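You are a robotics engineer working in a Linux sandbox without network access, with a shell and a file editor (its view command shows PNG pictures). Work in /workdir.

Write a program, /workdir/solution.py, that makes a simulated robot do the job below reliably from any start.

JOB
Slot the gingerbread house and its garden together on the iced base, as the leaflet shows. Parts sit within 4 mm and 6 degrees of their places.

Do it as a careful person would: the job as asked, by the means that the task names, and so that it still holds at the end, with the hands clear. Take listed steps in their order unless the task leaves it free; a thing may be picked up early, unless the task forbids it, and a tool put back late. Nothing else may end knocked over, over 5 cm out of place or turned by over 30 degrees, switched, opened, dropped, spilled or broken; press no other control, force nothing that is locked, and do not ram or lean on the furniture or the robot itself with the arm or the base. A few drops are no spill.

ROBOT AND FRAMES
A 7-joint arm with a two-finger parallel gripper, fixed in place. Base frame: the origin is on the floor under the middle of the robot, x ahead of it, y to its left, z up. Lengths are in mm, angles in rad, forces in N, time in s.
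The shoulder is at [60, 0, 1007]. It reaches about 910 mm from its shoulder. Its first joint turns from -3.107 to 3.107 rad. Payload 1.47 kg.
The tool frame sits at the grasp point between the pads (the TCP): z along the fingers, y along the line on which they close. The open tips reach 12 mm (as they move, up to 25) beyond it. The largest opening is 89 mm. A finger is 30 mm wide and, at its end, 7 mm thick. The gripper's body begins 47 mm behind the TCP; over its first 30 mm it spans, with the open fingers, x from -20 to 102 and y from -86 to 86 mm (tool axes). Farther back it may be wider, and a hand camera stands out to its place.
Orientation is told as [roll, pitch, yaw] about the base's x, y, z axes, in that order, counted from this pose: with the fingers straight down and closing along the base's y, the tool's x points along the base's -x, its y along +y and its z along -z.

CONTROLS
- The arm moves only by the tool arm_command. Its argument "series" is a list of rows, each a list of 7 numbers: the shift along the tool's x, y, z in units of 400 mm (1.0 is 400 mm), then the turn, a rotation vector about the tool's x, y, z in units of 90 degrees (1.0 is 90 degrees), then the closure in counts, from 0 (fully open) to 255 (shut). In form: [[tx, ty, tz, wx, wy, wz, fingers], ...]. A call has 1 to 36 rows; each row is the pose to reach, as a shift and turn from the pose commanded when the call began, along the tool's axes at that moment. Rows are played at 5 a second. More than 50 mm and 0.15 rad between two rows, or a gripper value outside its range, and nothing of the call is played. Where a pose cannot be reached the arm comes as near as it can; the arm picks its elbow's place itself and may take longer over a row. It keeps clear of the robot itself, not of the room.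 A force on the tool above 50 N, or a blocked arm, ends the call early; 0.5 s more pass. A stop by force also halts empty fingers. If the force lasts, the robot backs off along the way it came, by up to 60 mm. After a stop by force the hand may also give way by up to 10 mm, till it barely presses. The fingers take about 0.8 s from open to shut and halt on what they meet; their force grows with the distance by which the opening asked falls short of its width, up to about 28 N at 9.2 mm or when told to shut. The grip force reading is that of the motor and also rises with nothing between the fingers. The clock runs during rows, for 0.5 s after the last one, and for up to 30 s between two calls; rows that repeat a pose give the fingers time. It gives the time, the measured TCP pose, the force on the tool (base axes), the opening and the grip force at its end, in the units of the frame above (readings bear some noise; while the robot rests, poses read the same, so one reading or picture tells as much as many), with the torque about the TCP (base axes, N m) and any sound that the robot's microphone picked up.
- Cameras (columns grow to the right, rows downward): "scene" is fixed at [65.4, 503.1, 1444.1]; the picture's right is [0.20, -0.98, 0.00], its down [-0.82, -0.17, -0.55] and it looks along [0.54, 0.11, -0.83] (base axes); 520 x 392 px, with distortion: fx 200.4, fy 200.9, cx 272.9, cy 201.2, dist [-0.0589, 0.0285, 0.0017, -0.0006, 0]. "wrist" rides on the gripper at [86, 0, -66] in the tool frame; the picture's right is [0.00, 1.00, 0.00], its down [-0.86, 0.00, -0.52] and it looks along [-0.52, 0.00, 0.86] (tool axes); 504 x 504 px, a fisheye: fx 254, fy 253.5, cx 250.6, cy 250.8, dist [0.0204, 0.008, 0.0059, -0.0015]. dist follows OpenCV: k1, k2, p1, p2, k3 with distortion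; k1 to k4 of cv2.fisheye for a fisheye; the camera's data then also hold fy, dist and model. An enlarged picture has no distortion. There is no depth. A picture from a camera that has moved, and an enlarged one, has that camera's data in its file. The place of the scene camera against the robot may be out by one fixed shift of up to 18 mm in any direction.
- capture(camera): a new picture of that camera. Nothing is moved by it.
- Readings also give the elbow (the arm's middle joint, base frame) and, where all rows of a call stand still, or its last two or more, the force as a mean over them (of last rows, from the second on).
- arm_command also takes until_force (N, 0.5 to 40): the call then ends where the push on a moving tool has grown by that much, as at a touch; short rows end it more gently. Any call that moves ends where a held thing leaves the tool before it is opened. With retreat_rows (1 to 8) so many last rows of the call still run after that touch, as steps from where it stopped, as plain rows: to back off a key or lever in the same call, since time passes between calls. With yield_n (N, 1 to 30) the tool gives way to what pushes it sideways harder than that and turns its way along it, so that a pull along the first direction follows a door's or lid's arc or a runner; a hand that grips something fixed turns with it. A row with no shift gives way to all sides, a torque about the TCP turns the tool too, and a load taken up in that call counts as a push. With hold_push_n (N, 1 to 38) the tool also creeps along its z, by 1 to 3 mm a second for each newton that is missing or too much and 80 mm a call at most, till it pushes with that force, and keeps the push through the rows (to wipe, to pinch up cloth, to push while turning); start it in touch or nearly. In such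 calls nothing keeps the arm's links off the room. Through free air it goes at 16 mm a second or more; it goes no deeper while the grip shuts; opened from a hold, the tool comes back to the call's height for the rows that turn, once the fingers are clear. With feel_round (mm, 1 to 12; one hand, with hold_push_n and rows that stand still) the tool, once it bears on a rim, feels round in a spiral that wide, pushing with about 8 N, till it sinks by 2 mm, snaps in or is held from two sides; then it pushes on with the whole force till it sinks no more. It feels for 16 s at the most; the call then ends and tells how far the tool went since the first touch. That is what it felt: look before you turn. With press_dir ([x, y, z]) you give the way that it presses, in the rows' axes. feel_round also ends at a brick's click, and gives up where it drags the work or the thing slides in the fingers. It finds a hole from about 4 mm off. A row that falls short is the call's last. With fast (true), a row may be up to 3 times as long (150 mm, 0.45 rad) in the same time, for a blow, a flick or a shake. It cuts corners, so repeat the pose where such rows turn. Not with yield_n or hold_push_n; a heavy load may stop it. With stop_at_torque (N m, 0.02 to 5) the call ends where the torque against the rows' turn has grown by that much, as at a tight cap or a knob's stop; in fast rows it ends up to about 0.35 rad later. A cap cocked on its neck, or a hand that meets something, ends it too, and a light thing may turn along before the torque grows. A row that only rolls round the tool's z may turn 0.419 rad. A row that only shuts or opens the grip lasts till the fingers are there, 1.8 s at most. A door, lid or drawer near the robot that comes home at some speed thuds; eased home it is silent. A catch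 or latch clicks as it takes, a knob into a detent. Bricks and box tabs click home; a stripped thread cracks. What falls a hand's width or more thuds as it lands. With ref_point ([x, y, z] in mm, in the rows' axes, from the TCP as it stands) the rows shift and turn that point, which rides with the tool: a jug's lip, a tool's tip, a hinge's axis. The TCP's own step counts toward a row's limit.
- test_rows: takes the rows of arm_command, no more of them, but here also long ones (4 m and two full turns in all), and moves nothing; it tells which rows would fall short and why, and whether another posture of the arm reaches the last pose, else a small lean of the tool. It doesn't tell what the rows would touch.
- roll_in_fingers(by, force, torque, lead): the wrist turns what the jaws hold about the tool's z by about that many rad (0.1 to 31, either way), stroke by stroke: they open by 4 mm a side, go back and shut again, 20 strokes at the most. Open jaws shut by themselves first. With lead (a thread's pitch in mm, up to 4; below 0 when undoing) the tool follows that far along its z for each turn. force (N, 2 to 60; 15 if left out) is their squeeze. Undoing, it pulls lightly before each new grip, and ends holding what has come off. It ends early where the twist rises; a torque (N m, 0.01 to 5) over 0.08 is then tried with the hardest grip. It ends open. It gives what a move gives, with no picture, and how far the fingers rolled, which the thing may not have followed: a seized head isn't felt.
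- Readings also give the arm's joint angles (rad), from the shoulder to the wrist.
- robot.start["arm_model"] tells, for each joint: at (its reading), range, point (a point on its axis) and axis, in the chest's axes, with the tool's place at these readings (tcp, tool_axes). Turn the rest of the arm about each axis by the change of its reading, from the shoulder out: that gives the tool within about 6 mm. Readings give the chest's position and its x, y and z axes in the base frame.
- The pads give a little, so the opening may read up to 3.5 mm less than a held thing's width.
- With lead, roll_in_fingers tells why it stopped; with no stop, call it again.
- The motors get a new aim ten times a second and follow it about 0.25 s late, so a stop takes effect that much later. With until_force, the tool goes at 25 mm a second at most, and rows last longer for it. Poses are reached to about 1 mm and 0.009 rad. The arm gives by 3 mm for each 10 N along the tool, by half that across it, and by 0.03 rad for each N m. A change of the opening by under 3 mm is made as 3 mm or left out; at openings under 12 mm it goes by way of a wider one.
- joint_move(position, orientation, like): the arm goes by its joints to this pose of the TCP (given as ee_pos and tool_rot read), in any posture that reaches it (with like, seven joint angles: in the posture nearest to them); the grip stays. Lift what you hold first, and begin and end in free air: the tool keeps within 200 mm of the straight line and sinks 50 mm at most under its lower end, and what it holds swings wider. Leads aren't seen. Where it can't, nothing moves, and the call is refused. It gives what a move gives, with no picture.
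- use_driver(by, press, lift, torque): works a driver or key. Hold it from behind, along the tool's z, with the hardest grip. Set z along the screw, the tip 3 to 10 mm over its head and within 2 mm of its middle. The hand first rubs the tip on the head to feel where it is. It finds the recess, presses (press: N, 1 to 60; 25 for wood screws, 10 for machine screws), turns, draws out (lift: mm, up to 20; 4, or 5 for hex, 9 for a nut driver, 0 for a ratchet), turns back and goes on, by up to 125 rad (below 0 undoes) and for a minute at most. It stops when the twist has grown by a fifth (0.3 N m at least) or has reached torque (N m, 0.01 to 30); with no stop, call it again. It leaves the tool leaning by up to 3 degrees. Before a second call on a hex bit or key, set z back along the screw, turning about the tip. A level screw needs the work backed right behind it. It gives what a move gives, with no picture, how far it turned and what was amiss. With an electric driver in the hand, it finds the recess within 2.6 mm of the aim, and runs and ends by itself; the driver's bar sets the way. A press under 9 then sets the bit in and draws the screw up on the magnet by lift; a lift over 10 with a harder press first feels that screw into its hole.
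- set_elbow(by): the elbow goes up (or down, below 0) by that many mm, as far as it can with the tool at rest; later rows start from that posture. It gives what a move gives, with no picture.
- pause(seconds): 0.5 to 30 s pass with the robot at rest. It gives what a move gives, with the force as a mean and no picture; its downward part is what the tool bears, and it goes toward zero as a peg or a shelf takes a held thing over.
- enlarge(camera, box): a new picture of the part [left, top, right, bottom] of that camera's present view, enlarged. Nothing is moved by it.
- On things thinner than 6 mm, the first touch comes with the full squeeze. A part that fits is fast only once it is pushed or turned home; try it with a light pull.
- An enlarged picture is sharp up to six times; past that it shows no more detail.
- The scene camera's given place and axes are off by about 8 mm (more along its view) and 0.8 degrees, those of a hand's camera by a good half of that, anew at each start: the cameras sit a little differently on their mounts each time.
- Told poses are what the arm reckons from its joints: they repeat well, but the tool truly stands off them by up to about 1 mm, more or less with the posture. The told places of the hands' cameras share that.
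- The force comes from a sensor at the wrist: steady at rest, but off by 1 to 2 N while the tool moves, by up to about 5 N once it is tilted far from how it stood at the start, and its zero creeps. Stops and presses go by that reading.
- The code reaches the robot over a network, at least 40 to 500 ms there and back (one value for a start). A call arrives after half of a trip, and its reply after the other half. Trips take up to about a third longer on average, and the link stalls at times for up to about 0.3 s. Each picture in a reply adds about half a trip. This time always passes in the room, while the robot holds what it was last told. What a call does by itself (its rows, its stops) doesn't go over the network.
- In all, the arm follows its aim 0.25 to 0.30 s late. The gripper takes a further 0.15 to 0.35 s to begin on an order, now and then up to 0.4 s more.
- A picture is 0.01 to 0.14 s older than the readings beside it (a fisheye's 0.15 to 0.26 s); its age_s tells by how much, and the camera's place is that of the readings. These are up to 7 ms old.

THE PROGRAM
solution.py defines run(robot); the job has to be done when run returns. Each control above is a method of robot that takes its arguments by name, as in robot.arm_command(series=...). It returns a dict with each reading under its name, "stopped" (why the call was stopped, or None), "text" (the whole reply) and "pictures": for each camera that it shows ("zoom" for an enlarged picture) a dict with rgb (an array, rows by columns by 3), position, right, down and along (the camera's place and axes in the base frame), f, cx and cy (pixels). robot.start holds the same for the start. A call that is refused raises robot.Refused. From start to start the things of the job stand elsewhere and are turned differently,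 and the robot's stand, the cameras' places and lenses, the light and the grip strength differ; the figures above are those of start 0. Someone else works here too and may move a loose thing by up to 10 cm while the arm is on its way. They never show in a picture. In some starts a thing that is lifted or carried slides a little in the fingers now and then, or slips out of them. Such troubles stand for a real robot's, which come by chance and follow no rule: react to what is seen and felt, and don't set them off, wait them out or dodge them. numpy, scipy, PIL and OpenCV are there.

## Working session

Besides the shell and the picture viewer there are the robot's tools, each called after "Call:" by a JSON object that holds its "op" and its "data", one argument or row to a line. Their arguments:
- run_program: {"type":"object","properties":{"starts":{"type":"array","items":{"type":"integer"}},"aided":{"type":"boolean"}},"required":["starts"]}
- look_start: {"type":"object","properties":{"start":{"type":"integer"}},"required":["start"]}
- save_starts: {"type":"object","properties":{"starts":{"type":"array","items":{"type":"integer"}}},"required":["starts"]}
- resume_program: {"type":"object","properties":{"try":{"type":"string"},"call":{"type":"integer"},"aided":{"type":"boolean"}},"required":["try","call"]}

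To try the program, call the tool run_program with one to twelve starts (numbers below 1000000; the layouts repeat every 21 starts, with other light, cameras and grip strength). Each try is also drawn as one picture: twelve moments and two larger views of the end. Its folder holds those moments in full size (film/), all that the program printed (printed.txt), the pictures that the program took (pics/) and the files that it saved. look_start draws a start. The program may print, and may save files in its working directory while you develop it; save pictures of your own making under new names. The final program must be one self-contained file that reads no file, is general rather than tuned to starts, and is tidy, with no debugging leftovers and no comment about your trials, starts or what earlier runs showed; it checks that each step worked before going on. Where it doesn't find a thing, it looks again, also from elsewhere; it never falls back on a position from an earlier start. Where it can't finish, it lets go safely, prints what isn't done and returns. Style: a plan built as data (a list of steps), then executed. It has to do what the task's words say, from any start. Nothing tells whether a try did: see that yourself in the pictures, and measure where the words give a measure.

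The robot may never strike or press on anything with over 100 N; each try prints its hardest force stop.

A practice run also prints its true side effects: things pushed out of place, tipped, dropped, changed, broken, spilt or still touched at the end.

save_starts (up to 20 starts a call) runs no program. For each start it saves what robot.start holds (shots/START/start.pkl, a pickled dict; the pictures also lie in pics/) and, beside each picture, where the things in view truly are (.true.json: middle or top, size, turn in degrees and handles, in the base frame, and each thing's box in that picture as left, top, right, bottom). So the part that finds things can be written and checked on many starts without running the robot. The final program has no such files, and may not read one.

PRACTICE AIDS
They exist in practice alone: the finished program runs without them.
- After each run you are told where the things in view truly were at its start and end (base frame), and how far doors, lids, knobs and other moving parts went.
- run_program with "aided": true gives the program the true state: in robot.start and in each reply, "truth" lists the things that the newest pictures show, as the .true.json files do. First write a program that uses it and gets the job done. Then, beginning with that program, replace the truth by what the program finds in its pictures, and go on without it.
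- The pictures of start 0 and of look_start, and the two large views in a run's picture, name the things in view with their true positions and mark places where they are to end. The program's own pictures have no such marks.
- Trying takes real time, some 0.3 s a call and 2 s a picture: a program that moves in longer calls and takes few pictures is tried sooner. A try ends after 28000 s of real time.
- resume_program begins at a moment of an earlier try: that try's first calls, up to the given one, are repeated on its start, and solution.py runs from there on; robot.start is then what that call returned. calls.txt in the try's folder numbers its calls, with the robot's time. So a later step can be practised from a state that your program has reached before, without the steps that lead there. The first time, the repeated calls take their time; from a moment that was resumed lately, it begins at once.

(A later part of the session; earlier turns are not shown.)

```bash
cd /workdir && cat src/50_arm.py src/60_plan.py src/65_grips.py
```

```text
# ---------------------------------------------------------------------------------------------
# The arm
# ---------------------------------------------------------------------------------------------

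FINGERS_DOWN = pose(np.diag([-1.0, 1.0, -1.0]))


class Trouble(Exception):
    """A step didn't go as planned."""


class Kinematics:
    """Forward and inverse kinematics, for many postures at once."""

    def __init__(self, start):
        model = start["arm_model"]
        chest = pose(np.array(start["chest axes"]).T, start["chest position"])
        self.zero = np.array(model["at"])
        self.low, self.high = np.array(model["range"]).T + [[0.15], [-0.15]]
        self.points = carry(chest, model["point"])
        self.axes = unit(np.array(model["axis"]) @ chest[:3, :3].T)
        self.tool = pose(Rotation.from_matrix(chest[:3, :3] @ np.array(model["tool_axes"]).T).as_matrix(),
                         carry(chest, model["tcp"]))

    def forward(self, joints):
        turns = Rotation.from_rotvec((self.axes * (joints - self.zero)[..., None]).reshape(-1, 3))
        turns = turns.as_matrix().reshape(-1, 7, 3, 3)
        R, t = np.tile(np.eye(3), (len(joints), 1, 1)), np.zeros((len(joints), 3))
        points, axes = [], []
        for k in range(7):
            points.append(R @ self.points[k] + t)
            axes.append(R @ self.axes[k])
            R = R @ turns[:, k]
            t = points[-1] - R @ self.points[k]
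        return R @ self.tool[:3, 3] + t, R @ self.tool[:3, :3], np.stack(points, 1), np.stack(axes, 1)

    def solve(self, poses, joints):
        """Postures for the poses, found from the given ones, and by how much each misses."""
        for k in range(30):
            tcp, axes_of_tool, points, axes = self.forward(joints)
            turns = Rotation.from_matrix(poses[:, :3, :3] @ axes_of_tool.transpose(0, 2, 1)).as_rotvec()
            error = np.concatenate([poses[:, :3, 3] - tcp, 200 * turns], 1)
            miss = np.linalg.norm(error, axis=1)
            loose = ((joints > self.low) & (joints < self.high)) | (k % 4 == 0)
            J = np.concatenate([np.cross(axes, tcp[:, None] - points), 200 * axes], 2)
            J *= (loose * (1, 1, 0.3, 1, 1, 1, 1))[..., None]
            damped = J.transpose(0, 2, 1) @ J + (20 + 5 * miss)[:, None, None] * np.eye(6)
            step = (J @ np.linalg.solve(damped, error[..., None]))[..., 0] * (1, 1, 0.3, 1, 1, 1, 1)
            step *= np.minimum(1, 0.6 / (np.abs(step).max(1, keepdims=True) + 1e-9))
            joints = np.clip(joints + step, self.low, self.high)
        return joints, miss

    def outward(self, point):
        return unit((point - self.points[1]) * (1, 1, 0))

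    def swivel(self, joints):
        """How far the elbow is swung away from its highest place."""
        shoulder, elbow, wrist = self.forward(joints[None])[2][0, 1::2]
        upright, arm = (unit(np.cross(wrist - shoulder, v)) for v in (Z, elbow - shoulder))
        return np.arccos(np.clip(upright @ arm, -1, 1))

    def stretch(self, poses):
        """How far the wrist has to be from the shoulder, at least, for each pose."""
        wrist = carry(inverse(self.tool), self.points[5])
        shoulder = ((self.points[1] - poses[..., :3, 3])[..., None, :] @ poses[..., :3, :3])[..., 0, :]
        return np.hypot(np.linalg.norm(shoulder[..., :2], axis=-1) - np.hypot(*wrist[:2]), shoulder[..., 2] - wrist[2])

    def strain(self, poses):
        """What it costs to reach that far: infinite where out of reach."""
        stretch = self.stretch(poses)
        return np.where(stretch < 642, 4 * ramp(stretch, 610, 645) ** 2, np.inf)

    def postures(self, poses):
        """The elbow-up posture for each pose, and how awkward it is: infinite where out of reach."""
        poses = np.reshape(poses, (-1, 4, 4))
        seeds = np.tile([0, 0.3, 0, 1.6, 0, 1.2, 0], (len(poses), 3, 1))
        seeds[..., 0] = bearing(self.outward(poses[:, :3, 3]).T)[:, None]
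        seeds[..., 6] = (-2.1, 0, 2.1)
        joints, miss = self.solve(poses.repeat(3, 0), seeds.reshape(-1, 7))
        awkward = (2 * ramp(np.abs(joints[:, 6]), 2.5, 2.9) + 3 * ramp(-joints[:, 5], -0.6, -0.2)
                   + 2 * ramp(np.abs(joints[:, 4]), 1.0, 2.0) + joints[:, 2] ** 2)
        awkward = np.where(miss < 2, awkward, np.inf).reshape(-1, 3) + self.strain(poses)[:, None]
        return joints.reshape(-1, 3, 7)[np.arange(len(poses)), awkward.argmin(1)], awkward.min(1)


def tool_turn(yaw, lean=0.0, towards=0.0):
    """The tool with its camera side to the bearing yaw and its fingers leaning towards another."""
    return turn((np.sin(towards), -np.cos(towards), 0), lean) @ turn(Z, yaw + np.pi) @ FINGERS_DOWN


def yaw_and_lean(T):
    """Splits the tool's turn into a yaw and a lean that follows it, as a rotation vector."""
    lean = unit(np.cross(-Z, T[:3, 2])) * np.arccos(np.clip(-T[2, 2], -1, 1))
    return bearing((turn(lean, -1) @ T)[:3, 0]), lean


def steps_through(poses, step, swing):
    """The poses after the first, filled in and thinned out to even steps of at most that size."""
    moves = np.array([between(A, B) for A, B in zip(poses, poses[1:])])
    sizes = np.maximum(np.linalg.norm(moves[:, :3], axis=1) / step, np.linalg.norm(moves[:, 3:], axis=1) / swing)
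    ends = np.cumsum(sizes + 1e-9)
    steps = []
    for along in np.linspace(0, ends[-1], int(np.ceil(ends[-1])) + 1)[1:]:
        k = min(np.searchsorted(ends, along), len(ends) - 1)
        steps.append(poses[k] @ twist(moves[k] * (1 - (ends[k] - along) / (sizes[k] + 1e-9))))
    return steps


class Arm:
    """Commands the robot and keeps its latest readings.

    Rows count from the pose last commanded, about which the readings scatter. That pose, the aim,
    is reckoned from the rows sent and from the mean of the readings since the last long move.
    """

    def __init__(self, robot):
        self.robot, self.kinematics, self.tool = robot, Kinematics(robot.start), Frame(np.eye(4))
        self.take(robot.start)
        self.closure = self.counts(self.opening)

    @property
    def pose(self):
        return self.tool.local

    def take(self, reply, aim=None):
        angles, position = reply["tool_rot"], reply["ee_pos"]
        self.tool.local = pose(Rotation.from_euler("xyz", angles).as_matrix(), position) @ FINGERS_DOWN
        self.joints, self.opening = np.array(reply["joint angles"]), reply["gripper_width"]
        self.stopped = reply.get("stopped")
        if aim is None or self.stopped or apart(aim, self.aim)[0] > 20 or apart(aim, self.pose)[0] > 2:
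            self.aim, self.readings = self.pose, 1
        else:
            self.readings = min(self.readings + 1, 4)
            self.aim = aim @ twist(between(aim, self.pose) / self.readings)

    @staticmethod
    def counts(opening):
        return int(np.interp(opening, [0, 22.4, 30, 47.3, 88.8], [255, 190, 170, 120, 0]))

    def send(self, poses, **options):
        """One call with a row for each pose. Tells whether nothing stopped it."""
        scale = np.r_[[400] * 3, [np.pi / 2] * 3]
        rows = [(between(self.aim, T) / scale).tolist() + [self.closure] for T in poses]
        self.take(self.robot.arm_command(series=rows, **options), poses[-1])
        return not self.stopped

    def follow(self, poses, step=36.0, swing=0.12, **options):
        """Goes through the poses and comes to rest. Tells whether it got to the last one."""
        poses = list(poses)
        while poses:
            poses = steps_through([self.aim] + poses, step, swing)
            far = [apart(self.aim, T)[1] > 2.6 or apart(self.aim, T)[0] > 395 for T in poses[:34]] + [True]
            rows, poses = poses[:far.index(True)], poses[far.index(True):]
            if not self.send(rows + rows[-1:] * (0 if poses else 2), **options):
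                return False
            if apart(self.pose, rows[-1])[0] > 8:
                return False
        return True

    def settle(self, T, away):
        """Goes to a pose close by. The arm ignores tiny steps, so it comes to it from a little way off."""
        aside = shift(*(2.5 * away)) @ T @ turn(T[:3, :3].T @ away, 1.25 * DEG)
        return self.send(steps_through([self.aim, aside], 8, 0.05) + [aside, T, T, T])

    def fingers(self, opening):
        self.closure = self.counts(opening)
        aim, readings = self.aim, self.readings
        if self.send([aim]):
            self.aim, self.readings = aim, readings

    def raise_elbow(self):
        try:
            self.take(self.robot.set_elbow(by=300))
        except self.robot.Refused:
            pass

    def jump(self, T, joints):
        """Goes to the pose by the joints. Tells whether it got there."""
        angles = Rotation.from_matrix((T @ FINGERS_DOWN)[:3, :3]).as_euler("xyz")
        try:
            self.take(self.robot.joint_move(position=T[:3, 3].tolist(), orientation=angles.tolist(),
                                            like=joints.tolist()))
        except self.robot.Refused:
            return False
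        return apart(self.pose, T)[0] < 5

    def sweep(self, start, goal, windings):
        """Poses round the robot from the start to the goal, with whole turns added to the tool's yaw."""
        centre = self.kinematics.points[1] * (1, 1, 0)
        ends = []
        for T in (start, goal):
            x, y, z = T[:3, 3] - centre
            yaw, lean = yaw_and_lean(T)
            ends.append([np.hypot(x, y), np.arctan2(y, x), z, yaw, *lean])
        ends[1][3] = ends[0][3] + wrap(ends[1][3] - ends[0][3]) + 2 * np.pi * windings
        return [spot(*(centre + (radius * np.cos(angle), radius * np.sin(angle), z))) @ turn(lean, 1) @ tool_turn(yaw)
                for radius, angle, z, yaw, *lean in np.linspace(*ends, 25)]

    def windings(self, goal, joints):
        """The whole turns to add to the tool's yaw, so that the wrist ends as in that posture."""
        tcp, axes, _, _ = self.kinematics.forward(np.linspace(self.joints, joints, 30))
        yaws = np.unwrap([yaw_and_lean(pose(R, p))[0] for R, p in zip(axes, tcp)])
        return round((yaws[-1] - yaws[0] - wrap(yaw_and_lean(goal)[0] - yaw_and_lean(self.pose)[0])) / (2 * np.pi))


# ---------------------------------------------------------------------------------------------
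# The plan
# ---------------------------------------------------------------------------------------------

# A pinch: the point between the pads, the line on which they close, the width, and what it costs.
Pinch = namedtuple("Pinch", "point axis width cost")
Step = namedtuple("Step", "kind label place entry board stock")

AS_IS = (np.eye(4),)
EITHER_WAY = (np.eye(4), turn(Z, np.pi))


class Kind:
    """What is alike in the parts of one kind."""

    def __init__(self, shape, colour, symmetries, pinches):
        self.shape, self.colour, self.symmetries, self.pinches = shape, colour, symmetries, pinches


class Part(Body):
    """A part of the kit, with the step that puts it in its place."""

    def __init__(self, step, local, parent=None):
        super().__init__(step.label, step.kind.shape, local, parent)
        self.kind, self.step = step.kind, step

    def error(self, base):
        """How far the part's middle is from its place, and by what angle it is turned from it."""
        middle = shift(*self.shape.centre)
        return min((apart(base.pose @ self.step.place @ T @ middle, self.pose @ middle) for T in self.kind.symmetries),
                   key=lambda error: error[1])


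class Hold(Frame):
    """Where a part is pinched: y across the pads, and z towards what is up at the part's goal."""

    def __init__(self, tool, part, transfer):
        up = unit((transfer.goal @ transfer.grip)[2, :3] * (1, 0, 1))
        super().__init__(pose(np.c_[np.cross(Y, up), Y, up], Z * (fingertip(transfer.width) - 10)), tool)
        self.first, self.width, self.flat = self.local, transfer.width, transfer.width < THICK + 1
        part.local, part.parent = inverse(transfer.grip @ self.local), self

    def play(self, slip):
        """How far the part may have slid since it was last seen. The pads keep a flat one parallel."""
        aside = 0.15 if self.flat else slip / 2
        return freedom((slip / 3, 0.4, slip), (aside, slip / 2, aside))

    def likeliest(self):
        return self.first @ twist(between(self.first, self.local) * ((1, 0, 1, 0, 1, 0) if self.flat else 1))


def by_faces(shape, width=THICK, pitch=5):
    """Pinches across the faces of a flat part."""
    points = np.array(list(product(np.arange(-60, 61, pitch), [0], np.arange(2, 108, 3))), float)
    return [Pinch(point, Y, width, 0) for point in points[shape.distance(points, 9) < 8]]


def round_about(heights, width, angles=range(0, 180, 15), cost=0):
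    """Pinches across the z axis of a round part."""
    return [Pinch(Z * z, turn(Z, angle * DEG)[:3, 0], width, cost) for z in heights for angle in angles]


WALLS = Kind(WALL, BROWN, EITHER_WAY, by_faces(WALL))
DOORS = Kind(DOOR, CHOCOLATE, EITHER_WAY, by_faces(DOOR))
GABLES = Kind(GABLE, BROWN, EITHER_WAY, by_faces(GABLE))
SNOWMEN = Kind(SNOWMAN, CHOCOLATE, AS_IS, round_about([38], 23, range(-30, 31, 15)) + round_about([52], 14, cost=1))
ROOFS = Kind(ROOF, BROWN, EITHER_WAY, round_about([13], 18))
CHIMNEYS = Kind(CHIMNEY, BROWN, EITHER_WAY, round_about([30], 31.6, [0]) + round_about([30], 27.6, [90]))
DARK_TREES = Kind(DARK_TREE, DARK_GREEN, EITHER_WAY, by_faces(DARK_TREE))
LIGHT_TREES = Kind(LIGHT_TREE, LIGHT_GREEN, EITHER_WAY, by_faces(LIGHT_TREE))
CANES = Kind(CANE, RED, AS_IS, by_faces(CANE, 8))
FENCES = Kind(FENCE, BROWN, EITHER_WAY, by_faces(FENCE))


def in_slot(x, y, degrees=0):
    return spot(x, y, -DEPTH, degrees * DEG)


def in_stock(x, y):
    return shift(x, y, -STOCK_DEPTH)


def on_slope(side):
    return shift(35.6 * side, 40, 79.55 - DEPTH) @ turn(Y, SLOPE * side)


# The leaflet's steps. Places are in the base's frame, the stock is where the kit holds the part,
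# and the entry is how far over its place a part first meets what takes it.
PLAN = [
    Step(WALLS, "left side wall", in_slot(-45, 40, 90), DEPTH, "rack", in_stock(66, -60)),
    Step(WALLS, "right side wall", in_slot(45, 40, 90), DEPTH, "rack", in_stock(-66, -60)),
    Step(DOORS, "door", in_slot(0, -12), DEPTH, "rack", in_stock(0, -235)),
    Step(GABLES, "back gable", in_slot(0, 80), 62, "rack", in_stock(66, 0)),
    Step(GABLES, "front gable", in_slot(0, 0), 62, "rack", in_stock(-66, 0)),
    Step(SNOWMEN, "snowman", in_slot(-112, 70), DEPTH, None, None),
    Step(ROOFS, "left roof panel", on_slope(-1), 9, "tray", shift(-64)),
    Step(ROOFS, "right roof panel", on_slope(1), 9, "tray", shift(64)),
    Step(CHIMNEYS, "chimney", shift(0, 40, 103.7 - DEPTH), 6, "tray", shift(0, -177)),
    Step(DARK_TREES, "left dark tree half", in_slot(-102, -35), DEPTH, "rack", in_stock(-34, -120)),
    Step(DARK_TREES, "right dark tree half", in_slot(102, -35), DEPTH, "rack", in_stock(-100, -120)),
    Step(LIGHT_TREES, "left light tree half", in_slot(-102, -35, 90), 66, "rack", in_stock(34, -120)),
    Step(LIGHT_TREES, "right light tree half", in_slot(102, -35, 90), 66, "rack", in_stock(100, -120)),
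    Step(CANES, "left candy cane", in_slot(-34, -58, 180), DEPTH, "tray", in_stock(-95.5, -113)),
    Step(CANES, "right candy cane", in_slot(34, -58), DEPTH, "tray", in_stock(-35.5, -113)),
    Step(FENCES, "left fence", in_slot(-78, -94), DEPTH, "rack", in_stock(66, -180)),
    Step(FENCES, "right fence", in_slot(78, -94), DEPTH, "rack", in_stock(-66, -180)),
]


# ---------------------------------------------------------------------------------------------
# Choosing a grip
# ---------------------------------------------------------------------------------------------

# A transfer: the tool's pose on the part, the part's width there, and where the part is to go.
Transfer = namedtuple("Transfer", "grip width goal cost")

STANDOFF = 45.0


def gap_for(width):
    """The opening with which the fingers pass a part of that width."""
    return int(min(89, width + 10))


def grip_costs(shape, poses, width):
    """How poorly the pads hold a shape from each of the tool's poses: infinite where they can't."""
    pads = np.array(list(product(np.arange(-13.5, 14, 3), (-0.5, 0.5), np.arange(-37, 0, 3))))
    points = pads * (1, width, 1) + Z * fingertip(width)
    touched = carry_many(poses, points)
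    gaps = shape.distance(touched)
    touch = (gaps < 1.0) * ramp(-pads[:, 2], -1, 12)
    area = 9 * np.minimum(touch[:, pads[:, 1] < 0].sum(1), touch[:, pads[:, 1] > 0].sum(1))
    share = touch / (touch.sum(1, keepdims=True) + 1e-9)
    lever = np.abs((share * touched[..., 0]).sum(1) - shape.points[:, 0].mean())
    part = carry_many(np.linalg.inv(poses), shape.points[::8])
    unfit = (hand(gap_for(width))[1].distance(part).min(1) < 1) | (gaps.min(1) < -0.8) | (area < 12)
    return (2 * np.log(900 / np.clip(area, 1, 900)) + lever / 20 + np.abs(share @ points[:, 0]) / 15
            + 1.5 * ramp(-part[..., 0].mean(1), 0, 15) + np.where(unfit, np.inf, 0))


@lru_cache(maxsize=None)
def grips_of(kind):
    """Every way to hold a part: the tool's poses in the part's frame, the widths and the costs."""
    rolls, found = np.array([turn(Y, angle * DEG) for angle in range(0, 360, 10)]), []
    for point, axis, width, cost in kind.pinches:
        bites = [(0, 12)] if width < 10 else list(product((-10, -5, 0, 5, 10), (2, 5, 8, 12, 16, 20)))
        across = unit(np.cross(axis, -Z if abs(axis[2]) < 0.9 else X))
        poses = np.concatenate([pose(np.c_[side * across, side * axis, np.cross(across, axis)], point) @ rolls
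                                @ shift(-offset, 0, bite - fingertip(width)) for side in (1, -1) for offset, bite in bites])
        costs = cost + grip_costs(kind.shape, poses, width)
        found.append([column[costs < np.inf] for column in (poses, np.full(len(poses), float(width)), costs)])
    return [np.concatenate(column) for column in zip(*found)]


def lean_of(poses):
    return np.arccos(np.clip(-poses[..., 2, 2], -1, 1))


def leaning(poses):
    """What it costs to lean the hand so."""
    return np.where(lean_of(poses) < 66 * DEG, (lean_of(poses) / (32 * DEG)) ** 2, np.inf)


def crowding(room):
    """What it costs to pass things with so little room."""
    return np.where(room < 1.5, np.inf, 3 * ramp(-room, -6, -1.5) ** 2)


def stubbing(poses, opening, bodies):
    """Infinite where a fingertip would be in one of the bodies."""
    corners = np.array(list(product((-15, 0, 15), (-1, 1), (0, -10)))) * (1, opening / 2 + 4, 1)
    tips = carry_many(poses, corners + Z * fingertip(opening))
    middle, stubbed = tips.mean((0, 1)), np.zeros(len(poses), bool)
    for body in bodies:
        if body.shape.distance(carry(inverse(body.pose), [middle]), 200)[0] < 200:
            stubbed |= body.shape.distance(carry(inverse(body.pose), tips), 1.5).min(1) < 1.5
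    return np.where(stubbed, np.inf, 0)


def choose_transfer(kinematics, part, goals, entry, scenery):
    """The best grip that takes the part from where it is to one of the goals, or None."""
    grips, widths, own_costs = grips_of(part.kind)
    others, alone = [body for body in scenery if body is not part], [Body("", part.shape, np.eye(4))]
    best = Transfer(None, None, None, np.inf)
    for goal, width in product(goals, np.unique(widths)):
        opening = gap_for(width)
        fingers = hand(opening)[1]
        ends = (part.pose, goal)
        raised = (shift(z=25) @ part.pose, goal @ shift(z=entry + 8))
        quick = [lambda g: sum(leaning(T @ g) for T in ends),
                 lambda g: sum(np.maximum(kinematics.strain(T @ g), kinematics.strain(U @ g))
                               for T, U in zip(ends, raised)),
                 lambda g: stubbing(ends[0] @ g, opening, others),
                 lambda g: stubbing(ends[1] @ g, opening, others)]
        thorough = [lambda g: crowding(3 * clearance(fingers, g, alone, 2))]
        thorough += [lambda g, T=T: crowding(clearance(fingers, T @ g, others, 6)) for T in ends]
        thorough += [lambda g, T=T: kinematics.postures(T @ g)[1] - kinematics.strain(T @ g) for T in ends]
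        thorough += [lambda g, T=T, back=back: crowding(2 * clearance(fingers, T @ g @ shift(z=-back), others, 3))
                     for T in ends for back in (STANDOFF / 2, STANDOFF)]
        costs = own_costs.copy()

        def sift(rest, checks):
            for check in checks:
                if len(rest):
                    costs[rest] += check(grips[rest])
                    rest = rest[costs[rest] < best.cost]
            return rest[np.argsort(costs[rest])]

        hopeful = sift(np.flatnonzero(widths == width), quick)[:1500]
        for batch in np.array_split(hopeful, len(hopeful) // 25 + 1):
            for k in sift(batch[costs[batch] < best.cost], thorough)[:1]:
                best = Transfer(grips[k], width, goal, costs[k])
    return best if best.cost < np.inf else None
```

```bash
cd /workdir && cat src/70_scene.py
```

```text
# ---------------------------------------------------------------------------------------------
# Looking, and getting about
# ---------------------------------------------------------------------------------------------

class Eyes:
    """Takes the pictures."""

    def __init__(self, robot, arm):
        self.robot, self.arm, self.wide = robot, arm, robot.start["pictures"]
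        self.told_mount = inverse(arm.pose) @ told_pose(self.wide["wrist"])
        self.cameras = {"wrist": Camera(self.told_mount), "scene": Camera(np.eye(4))}
        for name, camera in self.cameras.items():
            camera.gains = grey_gains(self.wide[name]["rgb"])

    def view(self, name, picture):
        carrier = Frame(self.arm.pose if name == "wrist" else told_pose(picture))
        shape = hand(round(self.arm.opening))[name == "scene"]
        return View(picture, self.cameras[name], carrier, Body("hand", shape, self.arm.pose))

    def look(self, name, points=None):
        """A view from that camera, enlarged round the points where they are in sight."""
        wide = self.view(name, self.wide[name])
        places = np.zeros((0, 2)) if points is None else wide.project(points)
        places = places[wide.shows(places, 0)]
        if len(places):
            size = int(np.clip(np.ptp(places, axis=0).max(), 84, 300))
            corner = np.clip((places.min(0) + places.max(0) - size) / 2, 0, (wide.width - size, wide.height - size))
            left, top = corner.astype(int).tolist()
            picture = self.robot.enlarge(camera=name, box=[left, top, left + size, top + size])["pictures"]["zoom"]
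        else:
            picture = self.robot.capture(camera=name)["pictures"][name]
        if name == "wrist":
            self.arm.tool.local = told_pose(picture) @ inverse(self.told_mount)
        return self.view(name, picture)


def around(body, margin):
    """The corners of a box round the body."""
    return carry(body.pose, list(product(*zip(body.shape.low - margin, body.shape.high + margin))))


class Mover:
    """Takes the hand, and what it holds, from place to place without touching anything."""

    ROOM = 16.0
    UNSEEN = (Body("loose things", TABLE, shift(z=TABLE_HEIGHT + 52)),)

    def __init__(self, arm, bodies):
        self.arm, self.kinematics, self.bodies = arm, arm.kinematics, bodies

    def room(self, poses, cap=ROOM, also=()):
        arm, poses = self.arm, np.reshape(poses, (-1, 4, 4))
        others = [body for body in self.bodies if not body.rides_on(arm.tool)] + list(also)
        moving = [(hand(round(arm.opening))[1], np.eye(4))]
        moving += [(body.shape, inverse(arm.pose) @ body.pose) for body in self.bodies if body.rides_on(arm.tool)]
        return np.min([clearance(shape, poses @ T, others, cap) for shape, T in moving], 0)

    def passable(self, poses, room):
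        steps = np.array(steps_through(poses, 12, 0.08))
        return self.kinematics.strain(steps).max() < np.inf and self.room(steps, room + 0.1).min() >= room

    def ways_out(self, T):
        """Poses in free air to which a straight move leads from the pose, with their distances."""
        room = min(6, self.room(T)[0]) - 1
        for lift, pull in product((0, 35, 70, 110, 160, 230), (0, 60, 140)):
            way = shift(*(lift * Z - pull * self.kinematics.outward(T[:3, 3]))) @ T
            if self.kinematics.strain(way) < np.inf and self.room(way, also=self.UNSEEN)[0] >= self.ROOM:
                if lift + pull == 0 or self.kinematics.stretch(T) > 640 or self.passable([T, way], room):
                    yield lift + 1.5 * pull, way

    def route(self, goal):
        arm = self.arm
        (posture,), (awkward,) = self.kinematics.postures(goal)
        if awkward == np.inf:
            raise Trouble("a pose is out of reach")
        windings, (distance, angle) = arm.windings(goal, posture), apart(arm.pose, goal)
        if distance < 130 and angle < 0.5 and not windings:
            if self.passable([arm.pose, goal], min(6, *self.room([arm.pose, goal])) - 1.5):
                return [goal]
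        pairs = product(self.ways_out(arm.pose), self.ways_out(goal))
        for (_, out), (_, back) in sorted(pairs, key=lambda pair: pair[0][0] + pair[1][0]):
            sweep = arm.sweep(out, back, windings)
            if self.passable(sweep, self.ROOM - 1):
                return sweep + [goal]
        raise Trouble("no way is free")

    def travel(self, goal):
        for _ in range(2):
            if self.kinematics.swivel(self.arm.joints) > 0.35:
                self.arm.raise_elbow()
            if self.arm.follow(self.route(goal)):
                return
            if self.arm.stopped:
                break
        raise Trouble("the arm didn't get through")

    def vantages(self, point, distances):
        """Goes to one pose after another from which the hand camera sees the point, each from a new side."""
        outward, used = bearing(self.kinematics.outward(point)), []
        leans = [(0, 0), (40, 0), (55, 0)] + [(25, towards) for towards in range(0, 360, 60)]
        turns = np.array([tool_turn(outward + yaw * DEG, lean * DEG, outward + towards * DEG)
                          for yaw in range(-140, 141, 35) for lean, towards in leans])

        def angles(A, B):
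            return np.arccos(np.clip((np.einsum("kij,ij->k", A[:, :3, :3], B[:3, :3]) - 1) / 2, -1, 1))

        for distance in distances:
            poses = shift(*point) @ turns @ shift(-45, 0, 66 - distance)
            costs = self.kinematics.postures(poses)[1] + 0.5 * leaning(poses) + 0.3 * angles(poses, self.arm.pose)
            for T in used:
                costs += 2 * ramp(-angles(poses, T), -1.6, 0) + 3 * ramp(poses[:, :3, 2] @ T[:3, 2], 0.8, 1)
            costs[self.room(poses, 30) < 30] = np.inf
            for k in np.argsort(costs)[:min(6, np.isfinite(costs).sum())]:
                try:
                    self.travel(poses[k])
                except Trouble:
                    continue
                used.append(poses[k])
                yield
                break

    def overview(self, heading, lean):
        """Goes high up, to look over the table in that direction."""
        shoulder = self.kinematics.points[1] * (1, 1, 0)
        T = shift(*shoulder) @ turn(Z, heading) @ shift(330 + 160 * lean, 0, TABLE_HEIGHT + 370) @ tool_turn(0, lean)
        if self.arm.pose[2, 3] < TABLE_HEIGHT + 340:
            with suppress(Trouble):
                return self.travel(T)
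        if not self.arm.jump(T, self.kinematics.postures(T)[0][0]):
            self.travel(T)


# ---------------------------------------------------------------------------------------------
# Keeping track of where things are
# ---------------------------------------------------------------------------------------------

BOARDS = {"base": (BASE, BASE_MARKS), "rack": (RACK, RACK_MARKS), "tray": (TRAY, TRAY_MARKS)}
ON_TABLE = freedom((5, 5, 1.5), (0.15, 0.15, 1.5))


class Scene:
    """Finds the things on the table and measures them."""

    def __init__(self, eyes, mover):
        self.eyes, self.mover, self.bodies = eyes, mover, mover.bodies
        self.table = Body("table", TABLE, shift(z=TABLE_HEIGHT))
        self.boards = {name: Body(name, shape, np.eye(4)) for name, (shape, _) in BOARDS.items()}
        self.base, self.leaflet = self.boards["base"], Body("leaflet", LEAFLET, np.eye(4))
        self.parts = [Part(step, step.stock, self.boards[step.board]) if step.board else Part(step, np.eye(4))
                      for step in PLAN]
        self.bodies.append(self.table)

    def load(self, board):
        return [board] + [part for part in self.parts if part.parent is board]

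    def know(self, *bodies):
        self.bodies += [body for body in bodies if body not in self.bodies]

    def forget(self, body):
        self.bodies[:] = [other for other in self.bodies if other is not body]

    def fit(self, views, bodies, free, reach, priors=None):
        """A fit in which boards lie level on the table, and the fixed camera may be a little off."""
        level = {board: spot(*board.position[:2], self.table.position[2] + BOARD, bearing(board.pose[:, 0]))
                 for board in self.boards.values() if board in free}
        fixed = self.eyes.cameras["scene"]
        if any(view.camera is fixed for view in views):
            free = {fixed: freedom(1.5, 0.02)} | free
        return Fit(views, bodies, free, self.bodies, reach, level | (priors or {}))

    def look_over(self, turns, lean=25):
        """Wide views of the table from high up, round the direction of the base."""
        heading, views = bearing(self.mover.kinematics.outward(self.base.position)), []
        for angle in turns:
            with suppress(Trouble):
                self.mover.overview(heading + angle * DEG, lean * DEG)
            views.append(self.eyes.look("wrist"))
        return views

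    def survey(self):
        """Finds the boards and the leaflet, and calibrates both cameras on them."""
        eyes, height = self.eyes, self.table.position[2]
        first = [eyes.view(name, picture) for name, picture in eyes.wide.items()]
        self.base.local = max((vote([view], BASE_MARKS, height) for view in first), key=lambda found: found[0])[1]
        views = self.look_over((0,), 50) + self.look_over((40, 0, -40))
        self.guess_boards(views)
        self.leaflet.local = vote(views, LEAFLET_MARKS, height, 100, 6)[1]
        if clearance(LEAFLET, self.leaflet.pose, self.boards.values(), 5)[0] > -5:
            self.know(self.leaflet)
        for board in self.boards.values():
            self.find_board(board, self.calibrate if board is self.base else self.measure_board)
        self.calibrate_fixed_camera()
        return views

    def guess_boards(self, views):
        for name, board in self.boards.items():
            board.local = vote(views, BOARDS[name][1], self.table.position[2])[1] @ shift(z=BOARD)
            self.know(*self.load(board))

    def find_board(self, board, measure):
        """Measures a board where it should be; if it isn't there, looks for it, farther round each time."""
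        for turns in ((0, 40, -40), (80, 20, -20, -80), (120, 60, -60, -120)):
            if measure(board):
                return
            views = self.look_over(turns)
            board.local = vote(views, BOARDS[board.name][1], self.table.position[2])[1] @ shift(z=BOARD)
        if not measure(board):
            raise Trouble(f"the {board.name} isn't to be seen")

    def calibrate(self, base):
        """Measures the base from several sides, and with it the hand camera's mount and colour cast."""
        camera, views, fit = self.eyes.cameras["wrist"], [], None
        for _ in self.mover.vantages(base.position, (320, 220, 220, 220)):
            views.append(self.eyes.look("wrist", around(base, 10)))
            if len(views) == 1:
                self.balance(views[0])
                if self.fit(views, [base], {base: freedom(10, (0.5, 0.5, 3))}, 14).support(base)[1] < 0.5:
                    return False
        if len(views) > 2:
            fit = self.fit(views, [base], {base: freedom(10, (0.05, 0.05, 3)), camera: freedom(5, 0.6)}, 10,
                           {camera: self.eyes.told_mount})
            self.table.local = shift(z=base.position[2] - BOARD)
        return fit is not None and fit.support(base)[1] > 0.6

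    def balance(self, view):
        """Sets a camera's gains so that the icing on the base is white."""
        cells = np.array(list(product(range(-120, 121, 4), range(-100, 101, 4), [0])))
        places = view.project(carry(self.base.pose, cells))
        columns, rows = places[view.shows(places)].astype(int).T
        if len(rows) > 200:
            view.camera.gains = grey_gains(view.picture["rgb"][rows, columns])
            view.balance()

    def calibrate_fixed_camera(self):
        camera = self.eyes.cameras["scene"]
        views = [self.eyes.look("scene", around(board, 25)) for board in self.boards.values()]
        self.balance(views[0])
        for view in views:
            view.balance()
        seen, guessed = vote(views[:1], BASE_MARKS, self.table.position[2])
        offset = self.base.position - guessed[:3, 3] - BOARD * Z
        if seen > 0.5 and np.linalg.norm(offset) < 50:
            camera.local = shift(*(offset @ views[0].pose[:3, :3]))
        bodies = [body for board in self.boards.values() for body in self.load(board)]
        self.fit(views, bodies, {camera: freedom(15, 1)}, 14, {camera: np.eye(4)})

    def measure_board(self, board):
        """Measures a board and what stands on it from above. Tells whether it is there."""
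        for _ in self.mover.vantages(carry(board.pose, board.shape.centre), (320, 260)):
            view = self.eyes.look("wrist", around(board, 20))
            fit = self.fit([view], self.load(board), {board: freedom((10, 10, 1.5), (0.15, 0.15, 3))}, 16)
            if np.divide(*np.sum([(found, found / (share + 1e-9)) for found, share in
                                  map(fit.support, self.load(board))], 0) + (0, 1)) > 0.5:
                return True
        return False

    def measure(self, part, play=freedom((2, 2, 0.7), (1.5, 1.5, 4)), reach=6.0, cameras=("wrist",)):
        """Measures a part where it should be, with its board. Tells whether it is there."""
        board = part.parent
        free = {part: play} | ({board: ON_TABLE} if board else {})
        before = {frame: frame.local for frame in free}
        views = [self.eyes.look(name, around(part, 30)) for name in cameras]
        if self.fit(views, self.load(board) if board else [part], free, reach).finds(part):
            return True
        for frame in free:
            frame.local = before[frame]
        return False

    def measure_held(self, part, slip, reach, cameras):
        """Measures how the part lies in the fingers and how the base lies under it. Tells whether the base is there."""
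        goal, hold = Body("", part.shape, self.base.pose @ part.step.place), part.parent
        near = [body for body in self.load(self.base)[1:] if np.linalg.norm(body.position - goal.position) < 110]
        points = {"wrist": np.r_[around(part, 8), around(goal, 20)], "scene": around(goal, 70)}
        views = [self.eyes.look(name, points[name]) for name in cameras]
        free = {self.base: ON_TABLE, hold: hold.play(slip)} | {body: freedom(0.5, 0.3) for body in near}
        fit = self.fit(views, [self.base, part] + near, free, reach, {hold: hold.likeliest()})
        return any(fit.finds(body) for body in [self.base] + near)

    def examine(self, parts, count=2):
        """Measures parts that belong together from several sides. Gives those that aren't where they should be."""
        points, board = np.concatenate([around(part, 25) for part in parts]), parts[0].parent
        distance = max(200, 0.95 * np.ptp(points, axis=0).max())
        views = [self.eyes.look("wrist", points) for _ in self.mover.vantages(points.mean(0), [distance] * count)]
        free = {part: freedom(2, 4) for part in parts} | ({board: ON_TABLE} if board else {})
        before = {frame: frame.local for frame in free}
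        fit = self.fit(views, self.load(board) if board else parts, free, 6)
        missing = [part for part in parts if not fit.finds(part)]
        for frame in missing + ([board] if board and not fit.finds(board) else []):
            frame.local = before[frame]
        for part in parts:
            if part.kind is SNOWMEN and part not in missing:
                self.find_nose(part, views)
        return missing

    def find(self, part, views=()):
        """Finds a part that is on no board, going by what stands out in wide views."""
        self.forget(part)
        tried = []
        for turns in ((0, 40, -40), (20, -20, -65, 65), (0, 45, 90, -45, -90)):
            for point in self.hunches(part, views or self.look_over(turns))[:4]:
                if sum(np.linalg.norm(point - other) < 30 for other in tried) < 2:
                    tried.append(point)
                    if self.identify(part, point):
                        return self.know(part)
            views = ()
        raise Trouble(f"the {part.name} isn't to be seen")

    def hunches(self, part, views):
        """Points within reach where the views show something unknown, the likeliest first."""
        known = [body for body in self.bodies if body is not self.table]
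        cells = plane(self.table.position[2] + 28)
        busy, seen = sum(corners_and_curves(view, view.cover(known + [view.hand], 4) | view.cover(
            [body for body in known if body is self.leaflet], 20), cells[0, 0, 2]) for view in views)
        reach = np.linalg.norm((cells - self.mover.kinematics.points[1])[..., :2], axis=-1)
        score = busy / (seen + 1) * (reach > 250) * (reach < 950)
        for body in known:
            if body.parent is None:
                margin = 28 if body is self.leaflet else 8
                score *= body.shape.distance(carry(inverse(body.pose), cells - 18 * Z), 30) > margin
        peaks = (score == maximum_filter(score, 19)) & (score > 0.03)
        return cells[peaks][np.argsort(-score[peaks])]

    def identify(self, part, point):
        """Looks closely whether the part is near the point, and measures how it lies."""
        shape, views, table = part.shape, [], self.table.position[2]
        box = point + 2 * shape.radius * np.array(list(product((-1, 1), (-1, 1), (-0.5, 0.5))))
        for _ in self.mover.vantages(point, (220, 220)):
            views.append(self.eyes.look("wrist", box))
        if not views:
            return False
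        rests = [np.eye(4)] + [turn(Z, yaw * DEG) @ turn(X, 98 * DEG) for yaw in range(0, 360, 10)]
        best = (0, None)
        for T in likely_poses(views, shape, rests, point, table, [0], 8):
            part.put(T)
            share = Fit(views, [part], {part: freedom(6, (8, 8, 1))}, self.bodies + [part], 3).support(part)[1]
            best = max(best, (share, part.pose), key=lambda result: result[0])
        if best[0] > 0.6:
            part.put(best[1])
            self.find_nose(part, views)
        return best[0] > 0.6

    def find_nose(self, snowman, views):
        """Turns the snowman about his axis to where the views show his nose. Tells whether they do."""
        angles, nose = np.arange(0, 360, 1.5) * DEG, np.array([(0, -y, 38) for y in (12.2, 13.2, 14.2)])
        points = carry_many(snowman.pose @ np.array([turn(Z, angle) for angle in angles]), nose)
        score = np.zeros(len(angles))
        for view in views:
            depth, _ = view.trace(points[:, 1], [Body("", Shape(*SNOWMAN.solids[:-1]), snowman.pose)])
            clear = depth > np.linalg.norm(points[:, 1] - view.pose[:3, 3], axis=1)
            score += clear * likeness(ORANGE, view.sample(view.project(points))).mean(1)
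        score = gaussian_filter1d(score, 2.5, mode="wrap")
        if score.max() > 0.25:
            snowman.local = snowman.local @ turn(Z, angles[score.argmax()])
        return score.max() > 0.25
```

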